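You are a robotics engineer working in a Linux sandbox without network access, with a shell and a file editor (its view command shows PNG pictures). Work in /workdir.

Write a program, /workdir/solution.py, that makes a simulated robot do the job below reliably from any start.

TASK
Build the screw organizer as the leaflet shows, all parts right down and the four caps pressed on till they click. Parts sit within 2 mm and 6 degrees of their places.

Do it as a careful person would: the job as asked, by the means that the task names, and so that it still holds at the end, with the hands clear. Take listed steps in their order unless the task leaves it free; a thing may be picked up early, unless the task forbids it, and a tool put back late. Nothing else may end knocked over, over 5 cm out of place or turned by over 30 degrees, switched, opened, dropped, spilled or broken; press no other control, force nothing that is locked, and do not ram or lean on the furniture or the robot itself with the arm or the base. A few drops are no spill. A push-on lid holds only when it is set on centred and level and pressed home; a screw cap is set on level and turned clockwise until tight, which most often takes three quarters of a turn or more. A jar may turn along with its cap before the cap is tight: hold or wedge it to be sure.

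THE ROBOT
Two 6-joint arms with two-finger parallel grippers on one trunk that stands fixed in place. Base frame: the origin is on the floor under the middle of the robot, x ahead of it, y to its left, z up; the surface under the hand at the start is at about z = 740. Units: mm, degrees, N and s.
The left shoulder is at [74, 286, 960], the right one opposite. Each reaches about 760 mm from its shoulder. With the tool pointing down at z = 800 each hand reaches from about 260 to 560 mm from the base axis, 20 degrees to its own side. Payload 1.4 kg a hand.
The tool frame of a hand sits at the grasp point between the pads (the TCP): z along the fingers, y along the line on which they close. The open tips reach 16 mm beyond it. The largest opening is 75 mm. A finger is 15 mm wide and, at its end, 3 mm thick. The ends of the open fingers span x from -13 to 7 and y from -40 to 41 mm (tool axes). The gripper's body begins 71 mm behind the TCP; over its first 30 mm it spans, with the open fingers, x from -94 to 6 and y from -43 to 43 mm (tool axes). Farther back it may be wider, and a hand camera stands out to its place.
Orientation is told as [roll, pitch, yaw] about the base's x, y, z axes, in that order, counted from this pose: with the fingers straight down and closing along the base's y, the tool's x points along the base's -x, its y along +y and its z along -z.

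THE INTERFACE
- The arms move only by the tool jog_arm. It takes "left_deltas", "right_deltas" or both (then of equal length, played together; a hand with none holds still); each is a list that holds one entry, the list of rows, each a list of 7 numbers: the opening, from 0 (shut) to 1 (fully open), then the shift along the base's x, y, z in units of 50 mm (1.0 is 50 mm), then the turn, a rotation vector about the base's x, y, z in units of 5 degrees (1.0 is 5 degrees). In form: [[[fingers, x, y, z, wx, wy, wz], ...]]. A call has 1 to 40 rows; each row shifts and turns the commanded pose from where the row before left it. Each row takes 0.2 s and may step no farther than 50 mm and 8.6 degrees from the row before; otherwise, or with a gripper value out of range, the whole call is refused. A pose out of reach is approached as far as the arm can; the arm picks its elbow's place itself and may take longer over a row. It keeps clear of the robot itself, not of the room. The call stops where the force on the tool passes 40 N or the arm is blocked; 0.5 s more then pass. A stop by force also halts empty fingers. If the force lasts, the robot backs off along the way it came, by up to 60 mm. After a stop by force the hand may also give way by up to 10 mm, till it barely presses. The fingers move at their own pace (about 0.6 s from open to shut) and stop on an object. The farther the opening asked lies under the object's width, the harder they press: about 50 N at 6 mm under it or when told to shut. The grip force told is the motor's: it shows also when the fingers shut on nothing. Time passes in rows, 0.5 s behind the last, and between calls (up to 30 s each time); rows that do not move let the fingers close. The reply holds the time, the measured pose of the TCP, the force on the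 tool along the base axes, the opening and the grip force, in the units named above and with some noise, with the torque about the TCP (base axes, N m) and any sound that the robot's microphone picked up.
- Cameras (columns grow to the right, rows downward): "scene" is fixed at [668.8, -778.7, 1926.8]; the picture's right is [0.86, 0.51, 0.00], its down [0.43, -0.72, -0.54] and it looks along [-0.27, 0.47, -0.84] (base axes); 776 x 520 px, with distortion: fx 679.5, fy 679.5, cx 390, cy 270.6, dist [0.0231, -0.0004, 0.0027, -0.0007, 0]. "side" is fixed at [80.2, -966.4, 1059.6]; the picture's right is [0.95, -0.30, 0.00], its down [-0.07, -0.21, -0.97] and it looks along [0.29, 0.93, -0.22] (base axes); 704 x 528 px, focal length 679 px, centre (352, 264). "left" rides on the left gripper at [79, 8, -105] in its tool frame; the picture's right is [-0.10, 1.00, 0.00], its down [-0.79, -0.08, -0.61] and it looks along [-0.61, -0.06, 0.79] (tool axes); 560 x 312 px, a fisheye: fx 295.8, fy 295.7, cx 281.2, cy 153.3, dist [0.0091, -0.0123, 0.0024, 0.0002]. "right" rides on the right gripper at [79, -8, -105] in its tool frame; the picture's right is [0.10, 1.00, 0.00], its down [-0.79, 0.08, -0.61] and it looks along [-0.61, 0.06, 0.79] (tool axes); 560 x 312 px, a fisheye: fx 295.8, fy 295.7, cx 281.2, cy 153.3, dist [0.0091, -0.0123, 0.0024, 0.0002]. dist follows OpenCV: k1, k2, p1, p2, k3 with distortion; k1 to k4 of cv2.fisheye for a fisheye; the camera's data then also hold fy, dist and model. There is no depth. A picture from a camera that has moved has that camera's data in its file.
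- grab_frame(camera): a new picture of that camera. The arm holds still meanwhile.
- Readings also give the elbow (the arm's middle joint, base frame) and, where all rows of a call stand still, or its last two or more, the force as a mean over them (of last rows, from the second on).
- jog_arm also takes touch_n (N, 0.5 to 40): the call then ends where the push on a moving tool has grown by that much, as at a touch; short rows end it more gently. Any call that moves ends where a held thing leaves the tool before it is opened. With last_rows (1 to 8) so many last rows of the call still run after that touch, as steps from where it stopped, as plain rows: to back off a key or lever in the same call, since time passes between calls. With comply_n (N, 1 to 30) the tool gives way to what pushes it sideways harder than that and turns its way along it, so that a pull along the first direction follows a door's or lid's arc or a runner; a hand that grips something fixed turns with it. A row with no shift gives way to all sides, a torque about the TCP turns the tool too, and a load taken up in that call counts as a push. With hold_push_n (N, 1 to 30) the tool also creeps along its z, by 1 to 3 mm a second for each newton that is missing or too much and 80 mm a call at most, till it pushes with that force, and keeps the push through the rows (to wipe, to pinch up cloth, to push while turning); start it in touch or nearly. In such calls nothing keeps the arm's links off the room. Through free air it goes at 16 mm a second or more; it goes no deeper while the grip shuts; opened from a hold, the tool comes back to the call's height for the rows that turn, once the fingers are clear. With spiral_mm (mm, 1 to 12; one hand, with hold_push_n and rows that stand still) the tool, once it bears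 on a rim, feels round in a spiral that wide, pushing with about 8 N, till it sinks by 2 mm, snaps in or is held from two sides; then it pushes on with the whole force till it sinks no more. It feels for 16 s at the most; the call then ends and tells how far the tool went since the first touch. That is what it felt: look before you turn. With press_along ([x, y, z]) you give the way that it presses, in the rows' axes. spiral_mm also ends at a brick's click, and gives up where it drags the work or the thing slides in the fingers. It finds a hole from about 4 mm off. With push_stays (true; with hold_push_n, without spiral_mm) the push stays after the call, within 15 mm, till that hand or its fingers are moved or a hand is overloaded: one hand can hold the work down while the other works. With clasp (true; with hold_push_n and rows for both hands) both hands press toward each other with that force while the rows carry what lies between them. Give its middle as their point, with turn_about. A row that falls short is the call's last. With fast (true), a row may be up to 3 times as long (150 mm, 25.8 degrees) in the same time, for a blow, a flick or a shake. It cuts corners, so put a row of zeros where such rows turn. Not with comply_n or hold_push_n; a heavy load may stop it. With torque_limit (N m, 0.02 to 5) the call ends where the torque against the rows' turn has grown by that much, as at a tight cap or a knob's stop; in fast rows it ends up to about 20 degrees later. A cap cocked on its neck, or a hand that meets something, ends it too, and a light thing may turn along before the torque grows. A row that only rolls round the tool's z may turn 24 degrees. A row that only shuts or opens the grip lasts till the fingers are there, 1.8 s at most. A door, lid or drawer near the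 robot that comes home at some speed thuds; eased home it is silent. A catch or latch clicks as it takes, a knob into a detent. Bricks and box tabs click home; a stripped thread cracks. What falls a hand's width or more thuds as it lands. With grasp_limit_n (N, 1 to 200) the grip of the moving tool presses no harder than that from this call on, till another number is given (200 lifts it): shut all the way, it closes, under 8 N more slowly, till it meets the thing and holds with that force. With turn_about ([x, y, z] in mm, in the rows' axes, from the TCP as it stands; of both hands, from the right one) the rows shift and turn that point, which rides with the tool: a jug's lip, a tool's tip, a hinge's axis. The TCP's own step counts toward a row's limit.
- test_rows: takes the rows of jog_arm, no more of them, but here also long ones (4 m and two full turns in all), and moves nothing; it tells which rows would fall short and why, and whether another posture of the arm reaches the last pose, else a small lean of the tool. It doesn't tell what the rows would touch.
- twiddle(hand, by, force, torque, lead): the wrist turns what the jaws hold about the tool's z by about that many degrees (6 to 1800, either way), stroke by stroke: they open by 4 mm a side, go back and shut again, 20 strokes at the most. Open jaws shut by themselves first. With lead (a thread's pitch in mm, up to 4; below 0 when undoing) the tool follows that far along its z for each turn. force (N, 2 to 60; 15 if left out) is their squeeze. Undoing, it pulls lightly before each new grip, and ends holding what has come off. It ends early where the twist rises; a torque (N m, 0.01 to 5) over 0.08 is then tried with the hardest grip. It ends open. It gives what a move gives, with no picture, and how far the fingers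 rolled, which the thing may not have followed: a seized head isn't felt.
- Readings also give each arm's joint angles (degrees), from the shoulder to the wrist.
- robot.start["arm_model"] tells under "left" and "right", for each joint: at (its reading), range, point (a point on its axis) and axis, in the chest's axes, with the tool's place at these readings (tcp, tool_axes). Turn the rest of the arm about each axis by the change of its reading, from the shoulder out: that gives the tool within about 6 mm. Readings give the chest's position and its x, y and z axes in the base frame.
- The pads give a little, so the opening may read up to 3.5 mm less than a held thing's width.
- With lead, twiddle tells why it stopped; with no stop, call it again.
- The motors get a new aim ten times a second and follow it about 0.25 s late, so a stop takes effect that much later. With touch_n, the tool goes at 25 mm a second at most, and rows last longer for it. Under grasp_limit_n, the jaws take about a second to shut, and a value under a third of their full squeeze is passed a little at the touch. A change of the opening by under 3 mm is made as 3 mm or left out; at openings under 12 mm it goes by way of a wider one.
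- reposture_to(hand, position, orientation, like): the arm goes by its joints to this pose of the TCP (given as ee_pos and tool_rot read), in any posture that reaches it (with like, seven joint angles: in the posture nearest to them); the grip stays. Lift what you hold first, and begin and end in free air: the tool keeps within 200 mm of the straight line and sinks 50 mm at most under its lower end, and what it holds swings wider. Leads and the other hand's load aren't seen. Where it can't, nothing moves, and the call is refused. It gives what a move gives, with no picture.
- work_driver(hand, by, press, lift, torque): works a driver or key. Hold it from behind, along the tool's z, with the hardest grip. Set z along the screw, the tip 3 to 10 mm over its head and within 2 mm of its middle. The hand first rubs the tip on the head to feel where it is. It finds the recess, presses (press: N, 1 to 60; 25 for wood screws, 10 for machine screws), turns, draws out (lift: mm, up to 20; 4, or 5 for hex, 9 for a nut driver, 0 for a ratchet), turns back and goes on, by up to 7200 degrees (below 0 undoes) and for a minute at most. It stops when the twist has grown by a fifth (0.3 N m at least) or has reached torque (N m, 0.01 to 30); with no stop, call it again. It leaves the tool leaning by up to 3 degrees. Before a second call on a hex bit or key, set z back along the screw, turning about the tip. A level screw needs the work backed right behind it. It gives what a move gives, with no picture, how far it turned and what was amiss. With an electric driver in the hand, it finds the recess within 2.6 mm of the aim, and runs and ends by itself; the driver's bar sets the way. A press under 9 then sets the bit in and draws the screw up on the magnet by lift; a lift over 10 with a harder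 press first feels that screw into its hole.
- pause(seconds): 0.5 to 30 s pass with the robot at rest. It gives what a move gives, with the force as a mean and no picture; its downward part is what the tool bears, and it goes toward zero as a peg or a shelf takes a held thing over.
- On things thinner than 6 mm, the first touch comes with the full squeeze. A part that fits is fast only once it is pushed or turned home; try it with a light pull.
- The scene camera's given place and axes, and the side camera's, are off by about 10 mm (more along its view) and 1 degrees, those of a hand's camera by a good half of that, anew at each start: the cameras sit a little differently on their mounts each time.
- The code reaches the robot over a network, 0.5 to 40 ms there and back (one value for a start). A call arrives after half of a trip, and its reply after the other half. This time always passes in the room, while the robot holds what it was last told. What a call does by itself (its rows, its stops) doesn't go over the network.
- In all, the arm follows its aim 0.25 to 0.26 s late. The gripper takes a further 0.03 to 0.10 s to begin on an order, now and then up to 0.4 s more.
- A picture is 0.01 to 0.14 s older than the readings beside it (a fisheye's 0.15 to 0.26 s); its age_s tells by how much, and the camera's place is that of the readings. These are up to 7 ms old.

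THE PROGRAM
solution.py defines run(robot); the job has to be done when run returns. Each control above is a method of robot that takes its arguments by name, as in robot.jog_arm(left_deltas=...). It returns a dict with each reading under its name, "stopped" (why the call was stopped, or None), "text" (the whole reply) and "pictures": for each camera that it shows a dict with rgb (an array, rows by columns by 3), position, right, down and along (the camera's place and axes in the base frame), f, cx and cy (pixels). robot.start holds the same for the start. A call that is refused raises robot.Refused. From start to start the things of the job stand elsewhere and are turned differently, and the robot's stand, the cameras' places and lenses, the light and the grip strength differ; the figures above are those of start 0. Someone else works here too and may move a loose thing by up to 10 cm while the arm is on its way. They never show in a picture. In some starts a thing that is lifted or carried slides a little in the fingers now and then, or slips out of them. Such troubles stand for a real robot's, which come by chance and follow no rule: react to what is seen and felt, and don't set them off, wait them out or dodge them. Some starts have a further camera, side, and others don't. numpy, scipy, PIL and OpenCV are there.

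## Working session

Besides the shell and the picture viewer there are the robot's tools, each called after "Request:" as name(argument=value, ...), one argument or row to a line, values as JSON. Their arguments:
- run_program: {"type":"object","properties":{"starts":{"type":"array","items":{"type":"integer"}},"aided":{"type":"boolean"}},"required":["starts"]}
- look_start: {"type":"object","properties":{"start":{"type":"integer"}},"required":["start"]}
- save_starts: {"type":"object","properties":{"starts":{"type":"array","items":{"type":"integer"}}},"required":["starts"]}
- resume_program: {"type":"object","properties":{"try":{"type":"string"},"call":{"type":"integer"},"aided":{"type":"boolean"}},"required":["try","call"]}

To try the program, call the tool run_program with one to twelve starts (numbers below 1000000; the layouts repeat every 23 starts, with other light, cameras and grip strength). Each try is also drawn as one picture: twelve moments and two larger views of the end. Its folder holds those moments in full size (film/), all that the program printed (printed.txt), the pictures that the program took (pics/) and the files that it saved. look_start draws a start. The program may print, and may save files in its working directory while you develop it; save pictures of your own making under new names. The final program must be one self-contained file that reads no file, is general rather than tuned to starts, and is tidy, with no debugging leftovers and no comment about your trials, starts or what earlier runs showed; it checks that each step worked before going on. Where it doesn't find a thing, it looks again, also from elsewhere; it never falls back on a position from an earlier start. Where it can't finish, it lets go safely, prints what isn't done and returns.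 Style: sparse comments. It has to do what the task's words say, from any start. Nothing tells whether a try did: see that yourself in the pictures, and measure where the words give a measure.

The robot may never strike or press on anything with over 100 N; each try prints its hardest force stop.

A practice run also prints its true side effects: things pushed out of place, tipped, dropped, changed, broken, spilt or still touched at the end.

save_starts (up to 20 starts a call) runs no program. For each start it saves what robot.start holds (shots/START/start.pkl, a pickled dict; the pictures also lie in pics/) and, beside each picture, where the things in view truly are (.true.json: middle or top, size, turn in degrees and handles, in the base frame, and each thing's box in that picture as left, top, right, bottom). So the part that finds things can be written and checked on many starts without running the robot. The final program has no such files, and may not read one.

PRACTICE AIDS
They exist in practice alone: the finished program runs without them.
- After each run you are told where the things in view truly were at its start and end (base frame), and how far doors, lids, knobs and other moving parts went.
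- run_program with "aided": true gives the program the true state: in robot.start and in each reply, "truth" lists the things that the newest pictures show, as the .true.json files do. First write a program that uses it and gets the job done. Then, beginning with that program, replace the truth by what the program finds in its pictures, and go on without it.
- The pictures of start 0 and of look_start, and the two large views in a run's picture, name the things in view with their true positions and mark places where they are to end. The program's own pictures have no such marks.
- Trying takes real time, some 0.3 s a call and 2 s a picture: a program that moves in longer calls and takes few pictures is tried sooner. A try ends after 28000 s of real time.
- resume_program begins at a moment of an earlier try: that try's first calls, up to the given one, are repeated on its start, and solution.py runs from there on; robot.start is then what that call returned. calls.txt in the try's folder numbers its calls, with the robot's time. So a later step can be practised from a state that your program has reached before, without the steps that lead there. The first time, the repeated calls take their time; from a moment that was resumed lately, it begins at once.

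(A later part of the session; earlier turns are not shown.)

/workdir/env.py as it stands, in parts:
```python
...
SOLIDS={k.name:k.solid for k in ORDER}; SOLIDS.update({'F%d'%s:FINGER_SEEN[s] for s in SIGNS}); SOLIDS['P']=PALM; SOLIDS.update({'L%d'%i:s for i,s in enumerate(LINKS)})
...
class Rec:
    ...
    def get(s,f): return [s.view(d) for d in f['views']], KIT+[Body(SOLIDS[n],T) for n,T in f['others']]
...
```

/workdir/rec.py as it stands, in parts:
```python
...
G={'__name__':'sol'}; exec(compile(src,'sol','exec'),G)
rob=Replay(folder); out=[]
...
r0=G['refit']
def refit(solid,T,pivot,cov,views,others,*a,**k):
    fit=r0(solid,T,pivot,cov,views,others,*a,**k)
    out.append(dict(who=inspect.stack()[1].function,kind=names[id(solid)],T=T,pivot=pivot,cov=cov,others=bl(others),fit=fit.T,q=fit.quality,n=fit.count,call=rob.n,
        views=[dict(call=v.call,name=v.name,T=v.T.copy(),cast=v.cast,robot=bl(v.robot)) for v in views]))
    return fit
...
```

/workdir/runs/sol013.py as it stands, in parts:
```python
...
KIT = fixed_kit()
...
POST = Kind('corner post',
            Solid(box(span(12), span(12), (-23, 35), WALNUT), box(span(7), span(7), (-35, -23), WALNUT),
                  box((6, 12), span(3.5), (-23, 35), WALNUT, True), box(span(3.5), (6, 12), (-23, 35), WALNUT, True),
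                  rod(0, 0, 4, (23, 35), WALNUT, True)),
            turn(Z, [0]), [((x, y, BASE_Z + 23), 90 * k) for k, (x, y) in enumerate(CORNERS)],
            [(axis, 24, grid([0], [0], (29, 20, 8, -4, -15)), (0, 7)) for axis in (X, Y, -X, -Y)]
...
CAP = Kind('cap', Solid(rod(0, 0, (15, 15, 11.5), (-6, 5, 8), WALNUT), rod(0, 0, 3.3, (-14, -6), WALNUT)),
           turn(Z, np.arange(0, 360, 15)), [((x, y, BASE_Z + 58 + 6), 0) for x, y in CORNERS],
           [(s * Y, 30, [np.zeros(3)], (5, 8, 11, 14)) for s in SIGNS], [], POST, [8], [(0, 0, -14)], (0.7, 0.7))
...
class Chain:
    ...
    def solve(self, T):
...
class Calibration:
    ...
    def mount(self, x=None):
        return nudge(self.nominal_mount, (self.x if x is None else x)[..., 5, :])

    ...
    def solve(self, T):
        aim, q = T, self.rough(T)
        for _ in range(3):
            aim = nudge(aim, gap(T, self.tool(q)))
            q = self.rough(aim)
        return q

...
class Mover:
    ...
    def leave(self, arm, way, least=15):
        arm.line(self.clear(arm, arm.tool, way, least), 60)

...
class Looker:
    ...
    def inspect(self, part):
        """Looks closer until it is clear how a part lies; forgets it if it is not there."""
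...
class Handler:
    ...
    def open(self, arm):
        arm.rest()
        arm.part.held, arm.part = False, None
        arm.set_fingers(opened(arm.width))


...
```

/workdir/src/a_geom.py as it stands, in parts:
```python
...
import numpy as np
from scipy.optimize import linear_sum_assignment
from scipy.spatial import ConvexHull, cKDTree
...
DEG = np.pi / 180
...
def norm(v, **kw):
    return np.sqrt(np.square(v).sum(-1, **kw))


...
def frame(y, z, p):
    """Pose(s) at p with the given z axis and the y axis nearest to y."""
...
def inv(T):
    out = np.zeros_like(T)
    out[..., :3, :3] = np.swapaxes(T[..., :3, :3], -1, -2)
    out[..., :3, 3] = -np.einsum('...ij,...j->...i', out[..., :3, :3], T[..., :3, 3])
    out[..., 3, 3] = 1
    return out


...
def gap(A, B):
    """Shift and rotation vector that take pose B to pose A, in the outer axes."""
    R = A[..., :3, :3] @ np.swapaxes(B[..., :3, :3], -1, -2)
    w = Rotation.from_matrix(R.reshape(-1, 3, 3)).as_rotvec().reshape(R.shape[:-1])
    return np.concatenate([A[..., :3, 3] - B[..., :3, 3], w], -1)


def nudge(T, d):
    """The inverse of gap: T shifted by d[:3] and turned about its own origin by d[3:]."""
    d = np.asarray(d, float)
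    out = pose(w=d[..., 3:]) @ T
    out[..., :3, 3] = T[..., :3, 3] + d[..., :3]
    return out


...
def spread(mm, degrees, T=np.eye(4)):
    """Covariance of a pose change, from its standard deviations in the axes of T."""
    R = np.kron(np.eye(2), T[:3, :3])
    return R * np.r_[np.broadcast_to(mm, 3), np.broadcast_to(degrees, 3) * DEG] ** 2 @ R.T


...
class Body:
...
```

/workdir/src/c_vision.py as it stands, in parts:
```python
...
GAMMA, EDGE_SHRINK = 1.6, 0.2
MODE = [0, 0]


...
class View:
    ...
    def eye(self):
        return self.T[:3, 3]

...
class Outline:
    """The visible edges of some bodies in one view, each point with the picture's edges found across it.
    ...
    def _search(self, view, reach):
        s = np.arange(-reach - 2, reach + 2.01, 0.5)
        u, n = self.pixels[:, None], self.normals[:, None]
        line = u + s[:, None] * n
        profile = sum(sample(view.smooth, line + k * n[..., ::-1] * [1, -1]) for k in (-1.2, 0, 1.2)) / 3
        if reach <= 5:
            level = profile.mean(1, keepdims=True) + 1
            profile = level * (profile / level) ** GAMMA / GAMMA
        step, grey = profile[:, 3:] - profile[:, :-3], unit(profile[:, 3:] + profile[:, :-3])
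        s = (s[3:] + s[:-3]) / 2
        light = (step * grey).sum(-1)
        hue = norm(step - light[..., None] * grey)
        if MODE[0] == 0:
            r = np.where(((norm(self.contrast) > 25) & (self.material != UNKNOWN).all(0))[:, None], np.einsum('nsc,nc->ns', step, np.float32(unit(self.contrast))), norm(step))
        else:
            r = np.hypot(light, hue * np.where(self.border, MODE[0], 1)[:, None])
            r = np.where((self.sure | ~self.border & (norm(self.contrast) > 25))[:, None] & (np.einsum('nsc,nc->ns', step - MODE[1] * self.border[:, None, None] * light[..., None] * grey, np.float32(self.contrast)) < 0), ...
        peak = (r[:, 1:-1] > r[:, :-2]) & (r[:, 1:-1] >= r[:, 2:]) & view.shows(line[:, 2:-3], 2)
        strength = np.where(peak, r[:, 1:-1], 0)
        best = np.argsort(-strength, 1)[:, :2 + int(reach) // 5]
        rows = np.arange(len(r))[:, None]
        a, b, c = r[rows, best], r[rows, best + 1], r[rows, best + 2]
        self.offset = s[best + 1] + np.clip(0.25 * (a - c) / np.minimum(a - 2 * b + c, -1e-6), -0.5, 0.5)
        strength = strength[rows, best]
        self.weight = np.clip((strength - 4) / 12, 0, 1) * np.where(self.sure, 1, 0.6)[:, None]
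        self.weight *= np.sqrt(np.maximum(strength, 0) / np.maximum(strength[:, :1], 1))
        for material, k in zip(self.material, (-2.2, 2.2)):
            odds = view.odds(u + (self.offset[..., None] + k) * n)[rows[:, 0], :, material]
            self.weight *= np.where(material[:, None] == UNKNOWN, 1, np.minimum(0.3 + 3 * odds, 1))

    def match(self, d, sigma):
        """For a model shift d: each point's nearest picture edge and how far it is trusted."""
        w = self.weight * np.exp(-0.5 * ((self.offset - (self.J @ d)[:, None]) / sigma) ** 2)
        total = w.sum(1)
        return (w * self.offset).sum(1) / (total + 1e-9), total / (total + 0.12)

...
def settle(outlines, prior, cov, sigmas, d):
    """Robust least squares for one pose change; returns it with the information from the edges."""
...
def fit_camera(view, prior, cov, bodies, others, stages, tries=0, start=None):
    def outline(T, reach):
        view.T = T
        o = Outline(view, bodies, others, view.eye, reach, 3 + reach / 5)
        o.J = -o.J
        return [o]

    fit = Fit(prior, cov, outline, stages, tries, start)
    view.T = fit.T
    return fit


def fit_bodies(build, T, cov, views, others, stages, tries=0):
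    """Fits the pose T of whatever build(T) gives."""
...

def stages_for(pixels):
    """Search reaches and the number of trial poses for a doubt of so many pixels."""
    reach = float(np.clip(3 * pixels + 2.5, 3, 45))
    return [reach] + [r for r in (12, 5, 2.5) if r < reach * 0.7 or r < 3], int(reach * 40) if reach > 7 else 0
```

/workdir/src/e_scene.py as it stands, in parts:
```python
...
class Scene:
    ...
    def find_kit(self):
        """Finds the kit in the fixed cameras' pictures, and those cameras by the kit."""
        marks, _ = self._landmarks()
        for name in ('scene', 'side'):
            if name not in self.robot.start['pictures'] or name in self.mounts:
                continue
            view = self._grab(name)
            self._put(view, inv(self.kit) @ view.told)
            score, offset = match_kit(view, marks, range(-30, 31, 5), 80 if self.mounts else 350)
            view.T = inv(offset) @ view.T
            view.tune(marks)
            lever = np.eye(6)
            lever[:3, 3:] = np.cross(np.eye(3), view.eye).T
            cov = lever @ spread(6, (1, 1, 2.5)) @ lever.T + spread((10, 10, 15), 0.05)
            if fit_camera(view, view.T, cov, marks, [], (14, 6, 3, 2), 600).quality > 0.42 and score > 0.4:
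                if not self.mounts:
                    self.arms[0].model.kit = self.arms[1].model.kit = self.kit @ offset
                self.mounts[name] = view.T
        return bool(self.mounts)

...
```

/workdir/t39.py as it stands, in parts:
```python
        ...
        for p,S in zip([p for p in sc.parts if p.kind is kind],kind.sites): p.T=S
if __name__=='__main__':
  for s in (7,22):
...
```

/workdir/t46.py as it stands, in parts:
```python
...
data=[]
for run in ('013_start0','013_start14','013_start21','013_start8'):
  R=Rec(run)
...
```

```bash
cd /workdir; python - <<'E'
f='src/c_vision.py'
s=open(f).read()
a=s.index("        light = (step * grey).sum(-1)"); b=s.index("        peak = (r[:, 1:-1]")
s=s[:a]+'''        light = (step * grey).sum(-1, keepdims=True) * grey
        step = light + (step - light) * np.float32(np.where(self.border, 3, 1))[:, None, None]
        against = np.einsum('nsc,nc->ns', step - 0.4 * self.border[:, None, None] * light, self.contrast) < 0
        r = norm(step) * ~(against & (self.sure | ~self.border & (norm(self.contrast) > 25))[:, None])
'''+s[b:]
s=s.replace("\nMODE = [0, 0]","")
a=s.index("def stages_for(pixels):")
s=s[:a]+'''def lever(origin, point):
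    """How a pose change told about an origin is told about another point."""
    L = np.eye(6)
    L[:3, 3:] = np.cross(np.eye(3), point - origin).T
    return L


class Bundle:
    """Fits some bodies together with the cameras that see them; the first body rides with the first camera.

    Each body comes with a pivot, the pose expected of it and the covariance of that about the pivot.
    """

    def __init__(self, bodies, pivots, expected, covs, views, others):
        self.bodies, self.pivots, self.expected, self.views, self.others = bodies, pivots, expected, views, others
        self.prior = block_diag(*covs, *[view.cov for view in views])
        self.count = len(bodies)

    def change(self, k, point):
        """How the unknowns move the body k, told about a point."""
        J = np.zeros((6, len(self.prior) // 6, 6))
        J[:, k] = lever(self.pivots[k], point)
        if k == 0:
            J[:, self.count] = lever(self.views[0].eye, point)
        return J.reshape(6, -1)

    def outlines(self, reach):
        found = []
        for (k, body), (j, view) in itertools.product(enumerate(self.bodies), enumerate(self.views)):
            o = Outline(view, [body], [b for b in self.bodies if b is not body] + self.others, view.eye, reach, 2.2)
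            J = o.J @ self.change(k, view.eye)
            J[:, 6 * (self.count + j):][:, :6] -= o.J
            o.J, o.body = J, k
            found.append(o)
        return found

    def foresee(self):
        """The covariance that pictures from these views would leave."""
        H = sum(o.J.T @ (o.J * (5 * o.share * np.where(o.sure, 1, 0.4))[:, None]) for o in self.outlines(1))
        return np.linalg.inv(H + np.linalg.inv(self.prior))

    def fit(self):
        """Moves bodies and cameras to their best poses; gives each body's share of edges found."""
        wanted = np.concatenate([np.linalg.solve(lever(pivot, body.T[:3, 3]), gap(T, body.T))
                                 for body, pivot, T in zip(self.bodies, self.pivots, self.expected)] + [np.zeros(6)] * len(self.views))
        for reach in (4, 2.5):
            outlines = self.outlines(reach)
            d, H = settle(outlines, wanted, self.prior, [*np.geomspace(reach / 2.5, 0.6, 5), 0.6], 0 * wanted)
            wanted = wanted - d
            for k, body in enumerate(self.bodies):
                body.T = nudge(body.T, self.change(k, body.T[:3, 3]) @ d)
            for view, step in zip(self.views, d.reshape(-1, 6)[self.count:]):
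                view.T = nudge(view.T, step)
        self.cov = np.linalg.inv(H + np.linalg.inv(self.prior))
        found = np.array([(o.body, o.match(d, 0.8)[1][o.sure].sum(), o.sure.sum()) for o in outlines])
        return np.bincount(found[:, 0].astype(int), found[:, 1]) / (np.bincount(found[:, 0].astype(int), found[:, 2]) + 5)


'''+s[a:]
s=s.replace('''    view.T = fit.T
    return fit


def fit_bodies''','''    view.T, view.cov = fit.T, fit.cov
    return fit


def fit_bodies''')
open(f,'w').write(s)
f='src/e_scene.py'
s=open(f).read()
s=s.replace('''            lever = np.eye(6)
            lever[:3, 3:] = np.cross(np.eye(3), view.eye).T
            cov = lever @ spread(6, (1, 1, 2.5)) @ lever.T + spread((10, 10, 15), 0.05)
''','''            L = lever(np.zeros(3), view.eye)
            cov = L @ spread(6, (1, 1, 2.5)) @ L.T + spread((10, 10, 15), 0.05)
''')
open(f,'w').write(s)
E
sed -i 's/^from scipy.optimize import linear_sum_assignment$/from scipy.linalg import block_diag\nfrom scipy.optimize import linear_sum_assignment/' src/a_geom.py
python - <<'E'
s=open('/workdir/rec.py').read()
s=s.replace("fit=r0(solid,T,pivot,cov,views,others,*a,**k)\n","fit=r0(solid,T,pivot,cov,views,others,*a,**k); L=inspect.stack()[1].frame.f_locals; arm=L.get('arm'); ex={}\n    if arm is not None and arm.part is not None: ex=dict(mount=arm.model.mount(),planned=arm.planned,hand=arm.hand,grip=arm.grip)\n").replace("call=rob.n,\n","call=rob.n,**ex,\n")
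open('/workdir/rec.py','w').write(s)
E
(python rec.py runs/013_start0 & python rec.py runs/013_start8; wait;  python rec.py runs/013_start14 & python rec.py runs/013_start21; wait; python rec.py runs/013_start13) 2>&1 | tail -5
cat > t47.py <<'E'
from env import *
def place(v,others,me):
    marks=[b for b in others if b in KIT or abs(b.T[1,3])>250 and b.solid not in (POST.solid,CAP.solid)]
    return fit_camera(v,v.T,spread(1.5,.4),marks,[b for b in others if b not in marks]+[me],(4,2.5,2.5))
U=np.repeat([1,DEG],3)
if __name__=='__main__':
 for run in ('013_start0','013_start14','013_start21','013_start8','013_start13'):
  R=Rec(run); print(run); last=None
  F=[f for f in R.fits if f['who']=='regrip' and len(f['views'])>1]
  groups=[list(g) for _,g in itertools.groupby(F,key=lambda f:f['planned'].tobytes())]
  for g in groups:
   for f in g[1:3:2]:
    views,others=R.get(f); me=Body(SOLIDS[f['kind']],f['fit'])
    for v in views: place(v,others,me)
    tool=views[0].T@inv(f['mount']); G=inv(tool)@me.T
    pl=inv(f['planned']); d=gap(G@pl,np.eye(4)); exp=tool@nudge(np.eye(4),d*[1,0,1,0,1,0])@f['planned']
    B=Bundle([me],[tool[:3,3]],[exp],[spread((1,.6,1),1,tool)],views,others); q=B.fit()
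    tool=views[0].T@inv(f['mount']); Rr=np.kron(np.eye(2),tool[:3,:3].T); sd=np.sqrt(np.diag(Rr@B.cov[:6,:6]@Rr.T))/U
    print('  ',f['hand'][0],f['kind'].ljust(14),'old',(d/U)[[1,3,5]],'new',(gap(inv(tool)@me.T@pl,np.eye(4))/U)[[1,3,5]],'sd',sd,'q',q)
E
python t47.py
```

```text
/workdir/runs/013_start0 773 773 173
/workdir/runs/013_start8 1408 1408 537
/workdir/runs/013_start14 653 653 125
/workdir/runs/013_start21 611 611 126
/workdir/runs/013_start13 605 605 103
013_start0
   r corner post    old [ 0.08 -0.2  -1.  ] new [ 0.12  0.14 -0.82] sd [0.18 0.08 0.2  0.21 0.27 0.27] q [0.73]
   l corner post    old [ 0.06 -0.16  1.01] new [ 0.44 -0.48  0.23] sd [0.18 0.08 0.19 0.27 0.25 0.32] q [0.77]
   r corner post    old [0.2  0.2  0.15] new [ 0.08 -0.12 -0.25] sd [0.19 0.07 0.22 0.3  0.33 0.31] q [0.64]
   r corner post    old [-0.17  0.22  1.05] new [-0.32  0.21  0.95] sd [0.15 0.09 0.2  0.13 0.15 0.33] q [0.69]
   r long divider   old [-0.52  1.42 -0.6 ] new [-0.43 -0.19 -0.45] sd [0.18 0.06 0.19 0.19 0.15 0.08] q [0.68]
   r long divider   old [-0.03  1.07 -0.77] new [-0.5   0.34 -0.75] sd [0.15 0.06 0.23 0.31 0.14 0.08] q [0.63]
   r cross divider  old [-0.62  1.47 -0.73] new [-0.34  0.48 -0.26] sd [0.27 0.12 0.24 0.16 0.23 0.18] q [0.72]
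013_start14
   l corner post    old [0.04 0.74 0.14] new [0.1  0.78 0.3 ] sd [0.22 0.08 0.23 0.26 0.33 0.34] q [0.72]
   l corner post    old [ 0.62  0.68 -0.02] new [0.28 0.62 0.06] sd [0.2  0.08 0.27 0.15 0.16 0.37] q [0.78]
   l corner post    old [ 0.16 -0.29 -0.31] new [-0.   -0.31 -0.41] sd [0.17 0.08 0.22 0.18 0.13 0.31] q [0.7]
   l corner post    old [-0.13 -0.25  0.56] new [-0.12 -0.38  0.56] sd [0.21 0.09 0.24 0.26 0.29 0.38] q [0.73]
   r long divider   old [-0.81  1.27 -1.31] new [-0.66  0.34 -1.28] sd [0.19 0.08 0.22 0.38 0.18 0.14] q [0.63]
   r long divider   old [-0.24  1.09 -1.36] new [-0.96  0.4  -1.09] sd [0.18 0.09 0.25 0.27 0.17 0.14] q [0.55]
013_start21
   l corner post    old [-0.42  0.41 -0.47] new [-0.25  0.6  -0.23] sd [0.19 0.1  0.22 0.27 0.25 0.31] q [0.76]
   r corner post    old [-0.62  0.11 -0.83] new [-0.66  0.22 -0.51] sd [0.17 0.07 0.2  0.15 0.14 0.36] q [0.72]
   l corner post    old [ 0.21  0.57 -0.34] new [0.23 1.31 0.45] sd [0.2  0.11 0.25 0.29 0.29 0.31] q [0.76]
   l corner post    old [-0.61  0.38  1.21] new [-0.37 -0.46  0.55] sd [0.18 0.1  0.21 0.3  0.32 0.33] q [0.58]
   r long divider   old [-0.89  0.88 -1.05] new [-0.82  1.32 -1.24] sd [0.18 0.08 0.27 0.17 0.22 0.1 ] q [0.74]
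   r cross divider  old [-0.82  1.51 -1.55] new [-0.65  0.25 -0.91] sd [0.32 0.15 0.24 0.16 0.2  0.16] q [0.72]
013_start8
   l corner post    old [-0.21 -0.57 -0.8 ] new [-0.21 -0.46 -0.5 ] sd [0.16 0.05 0.17 0.17 0.2  0.32] q [0.79]
   l corner post    old [ 0.12  0.38 -0.33] new [-0.12  0.28 -0.38] sd [0.18 0.1  0.19 0.27 0.27 0.34] q [0.62]
   l corner post    old [-0.4  -1.22  0.  ] new [-0.12 -0.86  0.29] sd [0.22 0.08 0.22 0.27 0.29 0.39] q [0.74]
   l corner post    old [-0.15 -0.43  0.08] new [ 0.11 -0.15  0.14] sd [0.17 0.08 0.18 0.26 0.21 0.36] q [0.75]
   r long divider   old [-0.14  0.89 -1.37] new [-0.23  0.3  -1.11] sd [0.22 0.07 0.24 0.13 0.13 0.1 ] q [0.79]
   r long divider   old [ 0.25  2.26 -1.5 ] new [-0.1   0.59 -1.17] sd [0.19 0.07 0.24 0.17 0.15 0.09] q [0.67]
   r cross divider  old [-0.61  0.98 -1.38] new [-0.35  0.31 -1.26] sd [0.11 0.08 0.19 0.15 0.11 0.11] q [0.72]
   r cross divider  old [-0.64  0.69 -1.17] new [-0.74  0.33 -1.27] sd [0.16 0.09 0.27 0.14 0.12 0.13] q [0.65]
   l long wall      old [ 0.32 -1.89  0.93] new [-0.03 -0.53  0.21] sd [0.43 0.11 0.34 0.17 0.21 0.14] q [0.83]
   l long wall      old [-0.66 -1.95  0.14] new [-0.75 -1.11 -0.03] sd [0.64 0.11 0.51 0.17 0.18 0.12] q [0.62]
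   l short wall     old [-0.45  0.22 -0.04] new [0.41 0.29 0.21] sd [0.25 0.11 0.35 0.24 0.14 0.12] q [0.64]
013_start13
   r corner post    old [ 0.38  1.1  -0.96] new [ 0.47  0.87 -1.05] sd [0.17 0.11 0.17 0.25 0.28 0.33] q [0.74]
   l corner post    old [-0.52  0.78  3.02] new [-0.05  0.52  2.33] sd [0.17 0.06 0.2  0.21 0.23 0.28] q [0.72]
   l corner post    old [ 0.2  -1.28  0.25] new [ 0.44 -0.39  1.14] sd [0.21 0.07 0.22 0.25 0.28 0.25] q [0.69]
   l corner post    old [0.6  0.05 0.67] new [0.83 0.05 0.66] sd [0.15 0.08 0.17 0.26 0.2  0.23] q [0.77]
   r long divider   old [-0.11  0.33  0.08] new [-0.24  0.37  0.13] sd [0.19 0.07 0.24 0.26 0.17 0.12] q [0.63]
   r long divider   old [0.05 1.29 0.37] new [-0.15  0.89  0.18] sd [0.13 0.08 0.25 0.33 0.2  0.1 ] q [0.59]
```

```bash
cd /workdir && ls && wc -l src/*.py dev/*.py
```

```text
build.py
crops.py
dev
dev0.py
env.py
exp1.py
exp1fits.pkl
fits.pkl
kitpar.py
mounts.pkl
old
par.pkl
pics
rec.py
runs
shots
solution.py
src
start0
summ.py
t1.py
t10.py
t11.py
t12.py
t13.py
t14.py
t15.py
t16.py
t17.py
t18.py
t2.py
t20.py
t21.py
t22.py
t23.py
t24.py
t25.py
t26.py
t27.py
t28.py
t29.py
t3.py
t30.py
t31.py
t32.py
t33.py
t34.py
t35.py
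t36.py
t37.py
t38.py
t39.py
t4.py
t40.py
t41.py
t42.py
t43.py
t44.py
t45.py
t46.py
t47.py
t5.py
t6.py
t7.py
t8.py
t9.py
t_rect.py
tools.py
v
   260 src/a_geom.py
   140 src/b_models.py
   332 src/c_vision.py
   361 src/d_arm.py
   142 src/e_scene.py
   148 src/f_find.py
   175 src/g_room.py
   184 src/h_plan.py
   111 src/j_look.py
   112 src/k_handle.py
   179 src/m_insert.py
    68 src/p_main.py
    44 dev/dyn.py
    40 dev/dyn2.py
    31 dev/full.py
    24 dev/log.py
    24 dev/survey.py
  2375 total
```

```bash
cd /workdir && cat src/a_geom.py src/b_models.py
```

```text
"""Builds the screw organizer in the leaflet's order: posts, long dividers, cross dividers, walls, caps.

Positions are in the kit's frame: its origin lies on the table under the middle of the base, with z up.
"""
import collections
import functools
import itertools

import cv2
import numpy as np
from scipy.linalg import block_diag
from scipy.optimize import linear_sum_assignment
from scipy.spatial import ConvexHull, cKDTree
from scipy.spatial.transform import Rotation

cv2.setNumThreads(1)

DEG = np.pi / 180
X, Y, Z = np.eye(3)
SIGNS = (-1, 1)
RANDOM = np.random.default_rng(0)


# ---------------------------------------------------------------- poses

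def norm(v, **kw):
    return np.sqrt(np.square(v).sum(-1, **kw))


def unit(v):
    return v / (norm(v, keepdims=True) + 1e-12)


def pose(p=(0, 0, 0), w=(0, 0, 0)):
    """4x4 pose(s) from position(s) and rotation vector(s)."""
    p, w = np.broadcast_arrays(np.asarray(p, float), np.asarray(w, float))
    T = np.zeros(p.shape[:-1] + (4, 4))
    T[..., :3, :3] = Rotation.from_rotvec(np.array(w).reshape(-1, 3)).as_matrix().reshape(p.shape + (3,))
    T[..., :3, 3] = p
    T[..., 3, 3] = 1
    return T


def shift(axis, mm):
    return pose(np.multiply.outer(mm, axis))


def turn(axis, degrees):
    return pose(w=np.multiply.outer(np.asarray(degrees) * DEG, axis))


def frame(y, z, p):
    """Pose(s) at p with the given z axis and the y axis nearest to y."""
    y, z, p = np.broadcast_arrays(y, unit(np.asarray(z, float)), p)
    x = unit(np.cross(y, z))
    T = pose(p)
    T[..., :3, :3] = np.stack([x, np.cross(z, x), z], -1)
    return T


def inv(T):
    out = np.zeros_like(T)
    out[..., :3, :3] = np.swapaxes(T[..., :3, :3], -1, -2)
    out[..., :3, 3] = -np.einsum('...ij,...j->...i', out[..., :3, :3], T[..., :3, 3])
    out[..., 3, 3] = 1
    return out


def move(T, points):
    return points @ np.swapaxes(T[..., :3, :3], -1, -2) + (T[:3, 3] if T.ndim == 2 else T[..., None, :3, 3])


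def gap(A, B):
    """Shift and rotation vector that take pose B to pose A, in the outer axes."""
    R = A[..., :3, :3] @ np.swapaxes(B[..., :3, :3], -1, -2)
    w = Rotation.from_matrix(R.reshape(-1, 3, 3)).as_rotvec().reshape(R.shape[:-1])
    return np.concatenate([A[..., :3, 3] - B[..., :3, 3], w], -1)


def nudge(T, d):
    """The inverse of gap: T shifted by d[:3] and turned about its own origin by d[3:]."""
    d = np.asarray(d, float)
    out = pose(w=d[..., 3:]) @ T
    out[..., :3, 3] = T[..., :3, 3] + d[..., :3]
    return out


def apart(A, B):
    d = gap(A, B)
    return norm(d[..., :3]), norm(d[..., 3:]) / DEG


def spread(mm, degrees, T=np.eye(4)):
    """Covariance of a pose change, from its standard deviations in the axes of T."""
    R = np.kron(np.eye(2), T[:3, :3])
    return R * np.r_[np.broadcast_to(mm, 3), np.broadcast_to(degrees, 3) * DEG] ** 2 @ R.T


def grid(*axes):
    return np.stack(np.meshgrid(*axes, indexing='ij'), -1).reshape(-1, len(axes)).astype(float)


def products(A, B):
    return (A[:, None] @ B[None]).reshape(-1, 4, 4)


# ---------------------------------------------------------------- solids

TABLE, MAT, PINE, CHERRY, WALNUT, BLACK, UNKNOWN = range(7)
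TABLE_TOP = np.array([[-200, -430], [175, 440]])


class Piece:
    """A convex piece of a solid; a cut one is taken out of the others."""

    def __init__(self, corners, material, cut=False, round_side=False):
        self.corners = np.array(corners, float)
        self.material, self.cut, self.round_side = material, cut, round_side
        hull = ConvexHull(self.corners)
        _, first, face = np.unique(np.round(hull.equations, 4) + 0.0, axis=0, return_index=True, return_inverse=True)
        face = face.ravel()
        self.normals, self.offsets = hull.equations[first, :3], -hull.equations[first, 3]
        self.triangles, self.facing = self.corners[hull.simplices], hull.equations[:, :3]
        self.lines = sorted({tuple(sorted(np.delete(hull.simplices[i], k))) for i in range(len(face)) for k in range(3)
                             if face[hull.neighbors[i, k]] != face[i]})

    def holds(self, points, margin=0):
        return (points @ self.normals.T < self.offsets + margin).all(-1)

    def span(self, origin, rays):
        """Where the rays enter and leave the piece, and through which faces."""
        rate = self.normals.astype(np.float32) @ rays.T
        rate[rate == 0] = 1e-12
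        t = (self.offsets - self.normals @ origin).astype(np.float32)[:, None] / rate
        near, far = np.where(rate < 0, t, -np.inf), np.where(rate > 0, t, np.inf)
        return near.max(0), far.min(0), near, far


def box(xs, ys, zs, material, cut=False):
    return Piece(list(itertools.product(xs, ys, zs)), material, cut)


def rod(x, y, radii, zs, material, cut=False):
    n = 32 if np.max(radii) > 8 else 16
    rings = zip(np.broadcast_to(radii, len(zs)) / (1 - (np.pi / n) ** 2 / 3), zs)
    return Piece([(x + r * np.cos(a), y + r * np.sin(a), z) for r, z in rings for a in np.arange(n) * 2 * np.pi / n],
                 material, cut, True)


def span(half, centre=0):
    return centre - half, centre + half


class Solid:
    def __init__(self, *pieces):
        self.adds = [p for p in pieces if not p.cut]
        self.cuts = [p for p in pieces if p.cut]
        self.corners = np.vstack([p.corners for p in self.adds])
        self.low, self.high = self.corners.min(0), self.corners.max(0)
        self.centre, self.radius = (self.low + self.high) / 2, norm(self.high - self.low) / 2

    def holds(self, points, margin=0):
        inside = np.any([p.holds(points, margin) for p in self.adds], 0)
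        for p in self.cuts:
            inside &= ~p.holds(points, -margin)
        return inside

    @functools.lru_cache(None)
    def skin(self, step):
        """Points about a step apart all over the solid, corners first."""
        points = [self.corners]
        for a, b, c in np.vstack([p.triangles for p in self.adds]):
            n = int(max(norm(b - a), norm(c - a), norm(c - b)) / step * 1.5) + 2
            u = grid(*[np.linspace(0, 1, n)] * 2)
            points.append(a + u[u.sum(1) < 1.001] @ np.array([b - a, c - a]))
        points = np.vstack(points)
        return points[np.unique(np.round(points / step), axis=0, return_index=True)[1]]

    @functools.lru_cache(None)
    def patches(self, count):
        """Points that share out the surface evenly, with their area vectors."""
        a, b, c = np.vstack([p.triangles for p in self.adds]).transpose(1, 0, 2)
        area = norm(np.cross(b - a, c - a)) / 2
        k = np.arange(count) + 0.5
        i = np.searchsorted(np.cumsum(area), k / count * area.sum())
        u, v = np.sqrt(k * 0.7548777 % 1)[:, None], (k * 0.5698403 % 1)[:, None]
        points, facing = a[i] + u * (b[i] - a[i] + v * (c[i] - b[i])), np.vstack([p.facing for p in self.adds])[i]
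        outside = ~self.holds(points + 0.2 * facing)
        return points[outside], facing[outside] * area.sum() / count

    def edges(self):
        """A point for each millimetre of true edge: position, direction, rank for thinning, if on a round side, edge."""
        points, ways, soft, edge = [], [], [], []
        for piece in self.adds + self.cuts:
            for a, b in piece.corners[np.array(piece.lines)]:
                n = max(1, int(round(norm(b - a))))
                points.append(a + np.outer((np.arange(n) + 0.5) / n, b - a))
                ways.append(np.tile(unit(b - a), (n, 1)))
                soft.append(np.full(n, piece.round_side and abs(unit(b - a)[2]) > 0.1))
                edge.append(np.full(n, len(edge) - len(edge) % (6 if piece.round_side and n < 4 else 1)))
        points, ways, soft, edge = map(np.concatenate, (points, ways, soft, edge))
        u = unit(np.cross(ways, np.where(abs(ways[:, 2:]) > 0.9, X, Z)))
        v = np.cross(ways, u)
        count = sum(self.holds(points + 0.2 * (np.cos(a) * u + np.sin(a) * v)).astype(int)
                    for a in (np.arange(8) + 0.5) * np.pi / 4)
        keep = (count % 4 != 0) | soft | (self.adds[0].material == BLACK)
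        rank = np.arange(len(points)) * 0.6180339887 % 1
        return points[keep], ways[keep], rank[keep], soft[keep], edge[keep]

    def cast(self, origin, rays):
        """Depth of the first hit of each ray, its material, its normal and whether it lies in a recess."""
        n = len(rays)
        depth, material = np.full(n, np.inf, np.float32), np.zeros(n, int)
        normal, recess = np.zeros((n, 3), np.float32), np.zeros(n, bool)
        cuts = None
        for piece in self.adds:
            t, end, near, _ = piece.span(origin, rays)
            i = np.flatnonzero((t < end) & (t > 0) & (t < depth))
            if not len(i):
                continue
            t, end, face, deep = t[i], end[i], piece.normals[near[:, i].argmax(0)], np.zeros(len(i), bool)
            if cuts is None:
                cuts = [p.span(origin, rays) for p in self.cuts]
            for p, (t0, t1, _, far) in zip(self.cuts, cuts):
                k = np.flatnonzero((t0[i] <= t + 0.01) & (t < t1[i]))
                t[k], face[k], deep[k] = t1[i[k]], -p.normals[far[:, i[k]].argmin(0)], True
            ok = (t < end - 0.01) & (t < depth[i])
            i = i[ok]
            depth[i], material[i], normal[i], recess[i] = t[ok], piece.material, face[ok], deep[ok]
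        return depth, material, normal, recess


class Body:
    def __init__(self, solid, T=np.eye(4)):
        self.solid, self.T = solid, T


class Hits:
    """What a bundle of rays from one point meets first among some bodies and the table."""

    def __init__(self, bodies, origin, rays):
        n = len(rays)
        self.depth = np.where(rays[:, 2] < -1e-3, -origin[2] / np.minimum(rays[:, 2], -1e-3), 1e5)
        spot = origin[:2] + rays[:, :2] * self.depth[:, None]
        self.material = np.where(((spot > TABLE_TOP[0]) & (spot < TABLE_TOP[1])).all(1), TABLE, UNKNOWN)
        self.normal = np.tile(Z, (n, 1))
        self.recess, self.body = np.zeros(n, bool), np.full(n, -1)
        for k, body in enumerate(bodies):
            to = move(body.T, body.solid.centre) - origin
            excess = to @ to - body.solid.radius ** 2
            i = np.flatnonzero(rays @ to > np.sqrt(excess)) if excess > 0 else np.arange(n)
            if not len(i):
                continue
            R = body.T[:3, :3]
            depth, material, normal, recess = body.solid.cast((origin - body.T[:3, 3]) @ R, np.float32(rays[i] @ R))
            ok = depth < self.depth[i]
            i = i[ok]
            self.depth[i], self.material[i], self.recess[i], self.body[i] = depth[ok], material[ok], recess[ok], k
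            self.normal[i] = normal[ok] @ R.T


# ---------------------------------------------------------------- the gripper, in its tool frame

def finger(sign, *sections):
    """A finger with its pad at y = 0, from cross-sections (z, x from, x to, y from, y to)."""
    rings = [[(x, sign * y, z) for x in (x0, x1) for y in (y0, y1)] for z, x0, x1, y0, y1 in sections]
    return Solid(*[Piece(a + b, BLACK) for a, b in zip(rings, rings[1:])])


FULL_OPEN = 75
FINGER_SEEN = {s: finger(s, (12.7, -5.7, 7.15, -0.4, 1.85), (-14.85, -31.2, 7.95, 0.85, 6.4),
                         (-55.1, -61.7, 8.45, 2.4, 22.65), (-62, -61.7, 8.45, 2.4, 22.65)) for s in SIGNS}
FINGER = {s: finger(s, (16, -6, 6, 0, 3), (-15, -33, 8, 0, 6.5), (-40, -60, 8, 2, 17), (-53, -94, 8, 2, 22),
                    (-64, -94, 8, 2, 23)) for s in SIGNS}
PALM = Solid(box((-96, 8), span(50), (-86, -64), BLACK), box((-97, -14), span(31), (-104, -86), BLACK),
             box((-75, -14), span(31), (-195, -104), BLACK), box((-14, 70), span(15), (-131, -113), BLACK),
             Piece([(x, y, z) for x, z in ((89, -97), (69, -113), (85, -134), (105, -118)) for y in span(22)], BLACK))
LINKS = (Solid(box(span(38), span(38), (-20, 290), UNKNOWN)), Solid(box(span(36), span(34), (-20, 270), UNKNOWN)),
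         Solid(box((-95, -28), span(33), span(33), BLACK), box((-85, 34), span(36), (-105, -30), BLACK)))


def gripper(T, opening, fingers=FINGER):
    return [Body(fingers[s], T @ shift(Y, s * opening / 2)) for s in SIGNS] + [Body(PALM, T)]


def finger_points(opening):
    """Points on both fingers, for one opening or several."""
    return np.concatenate([FINGER[s].skin(6) + np.multiply.outer(s * opening / 2, Y)[..., None, :] for s in SIGNS], -2)


# ---------------------------------------------------------------- the kit

MAT_Z, BASE_Z, GROOVE_Z = 9, 27, 23
STOCK = (-87, -29, 29, 87)
CORNERS = ((-70, -100), (70, -100), (70, 100), (-70, 100))
GROOVE_X, NOTCH_Y, RACK_Y, HOLDER_Y = 22.5, 33.2, 310, 168


def fixed_kit():
    def block(xs, ys, top, *cuts):
        return Body(Solid(box(xs, ys, (MAT_Z, top), PINE), *cuts))

    bodies = [Body(Solid(box(span(114.8), span(415), (0, MAT_Z), MAT))),
              block(span(87.8), span(117.8), BASE_Z,
                    *[box(span(7.45, x), span(7.45, y), (BASE_Z - 13, BASE_Z), PINE, True) for x, y in CORNERS],
                    *[box(span(3.8, s * GROOVE_X), span(96.5), (GROOVE_Z, BASE_Z), PINE, True) for s in SIGNS]),
              block(span(103.7), span(17.8, HOLDER_Y), 22,
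                    *[box(span(8.1, x), span(8.1, HOLDER_Y), (MAT_Z, 22), PINE, True) for x in STOCK]),
              block(span(103.7), span(15, -HOLDER_Y), 19,
                    *[rod(x, -HOLDER_Y, 4.5, (MAT_Z, 19), PINE, True) for x in STOCK])]
    for s in SIGNS:
        bodies += [block(span(5, s * 95), span(49.2), 16.2), block(span(39.3), span(5, s * 125), 16.2)]
        for y in (RACK_Y + s * 45, -RACK_Y + s * 54):
            bodies.append(block(span(99.8), span(6.8, y), 22.8,
                                *[box(span(4.2, x), span(6.8, y), (MAT_Z, 22.8), PINE, True) for x in STOCK]))
    return bodies


KIT = fixed_kit()


class Kind:
    """A kind of part; twins are the turns that leave it looking the same.

    On its way into a site it passes rims at the given heights, where its keys must be in line with its
    mates to within play (along and across).
    """

    def __init__(self, name, solid, twins, sites, pinches, stock, mate, rims, keys, play):
        self.name, self.solid, self.twins, self.pinches, self.mate, self.rims = name, solid, twins, pinches, mate, rims
        self.material = solid.adds[0].material
        self.sites = [pose(p) @ turn(Z, yaw) for p, yaw in sites]
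        self.keys, self.play = np.array(keys, float), np.array(play)
        self.stock = [pose([x, y, MAT_Z - solid.low[2]]) @ turn(Z, 90) for x, y in stock]

    def grasps(self):
        """Tool poses in the part's frame, the part's width between the pads, and a cost for a weak hold."""
        pad = np.insert(grid(np.arange(-29, 7, 2), np.arange(-13, 16, 2)), 1, 0, 1)
        pad = pad[FINGER[1].holds(pad + 0.5 * Y)]
        found = []
        for axis, width, anchors, backs in self.pinches:
            ways = move(turn(axis, np.arange(0, 360, 7.5)), np.roll(axis, 1)[None])[:, 0]
            G = np.array([(way, anchor - back * way) for anchor in anchors for way in ways for back in backs])
            G = frame(axis, G[:, 0], G[:, 1])
            area = np.min([self.solid.holds(move(G, pad + s * (width / 2 - 0.5) * Y)).sum(1) for s in SIGNS], 0) * 4
            ok = (area >= 30) & (move(inv(G), self.solid.corners)[..., 2].min(1) > -52)
            cost = 25 / area[ok] + (norm(G[ok, :2, 3]) / 70) ** 2 + 2 * (width > 60)
            found.append((G[ok], np.full(ok.sum(), float(width)), cost))
        return [np.concatenate(column) for column in zip(*found)]


def panel(name, material, length, height, notches, sites, stock, mate, rims, play, key=None):
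    a, h = length / 2, height / 2
    solid = Solid(box(span(a), span(3), span(h), material),
                  *[box(span(3.85, x), span(3), zs, material, True) for x, zs in notches])
    along = np.linspace(10 - a, a - 10, int(length / 12))
    rim = np.vstack([grid(along, [0], (8 - h, h - 8)), grid((8 - a, a - 8), [0], (-8, 8))])
    twins = turn(Z, (0, 180)) if notches else products(turn(Z, (0, 180)), turn(X, (0, 180)))
    pinches = [(Y, 6, rim, (0, 6))] + [(s * Z, height, grid(along[1::2], [0], [0]), (13.7, 16)) for s in SIGNS]
    return Kind(name, solid, twins, sites, pinches, stock, mate, rims, grid(span(key or a), [0], [-h]), play)


POST = Kind('corner post',
            Solid(box(span(12), span(12), (-23, 35), WALNUT), box(span(7), span(7), (-35, -23), WALNUT),
                  box((6, 12), span(3.5), (-23, 35), WALNUT, True), box(span(3.5), (6, 12), (-23, 35), WALNUT, True),
                  rod(0, 0, 4, (23, 35), WALNUT, True)),
            turn(Z, [0]), [((x, y, BASE_Z + 23), 90 * k) for k, (x, y) in enumerate(CORNERS)],
            [(axis, 24, grid([0], [0], (29, 20, 8, -4, -15)), (0, 7)) for axis in (X, Y, -X, -Y)]
            + [(s * Z, 70, [np.zeros(3)], (6, 10)) for s in SIGNS], [], None, [12],
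            grid(span(7), span(7), [-35]), (0.5, 0.5))
LONG_DIVIDER = panel('long divider', CHERRY, 191, 56, [(s * NOTCH_Y, (1.5, 28)) for s in SIGNS],
                     [((s * GROOVE_X, 0, GROOVE_Z + 28), 90) for s in SIGNS], [(x, -RACK_Y) for x in STOCK[2:]],
                     None, [4], (1, 0.8))
CROSS_DIVIDER = panel('cross divider', CHERRY, 131, 52, [(s * GROOVE_X, (-26, 1)) for s in SIGNS],
                      [((0, s * NOTCH_Y, BASE_Z + 26), 0) for s in SIGNS], [(x, -RACK_Y) for x in STOCK[:2]],
                      LONG_DIVIDER, [52, 25.5], (0.85, 0.85), GROOVE_X)
LONG_WALL = panel('long wall', PINE, 187, 57, [], [((s * 70, 0, BASE_Z + 28.5), 90) for s in SIGNS],
                  [(x, RACK_Y) for x in STOCK[2:]], POST, [58, 58], (2, 0.5))
SHORT_WALL = panel('short wall', PINE, 127, 57, [], [((0, s * 100, BASE_Z + 28.5), 0) for s in SIGNS],
                   [(x, RACK_Y) for x in STOCK[:2]], POST, [58, 58], (2, 0.5))
CAP = Kind('cap', Solid(rod(0, 0, (15, 15, 11.5), (-6, 5, 8), WALNUT), rod(0, 0, 3.3, (-14, -6), WALNUT)),
           turn(Z, np.arange(0, 360, 15)), [((x, y, BASE_Z + 58 + 6), 0) for x, y in CORNERS],
           [(s * Y, 30, [np.zeros(3)], (5, 8, 11, 14)) for s in SIGNS], [], POST, [8], [(0, 0, -14)], (0.7, 0.7))
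ORDER = (POST, LONG_DIVIDER, CROSS_DIVIDER, LONG_WALL, SHORT_WALL, CAP)


class Part(Body):
    """One loose part. T is None while it is not known where it is; site is its place once it is set in."""

    def __init__(self, kind, T=None):
        super().__init__(kind.solid, T)
        self.kind, self.site, self.held, self.fails = kind, None, False, 0
        self.views, self.certain = [], T is not None

    def settle(self, fit, views):
        """Takes the pose found in some pictures."""
        self.T, self.views = fit.T, seeing(views, self.kind, fit.T)
        self.certain = fit.quality > 0.55 and fit.lead > 22 and len(self.views) > 1
```

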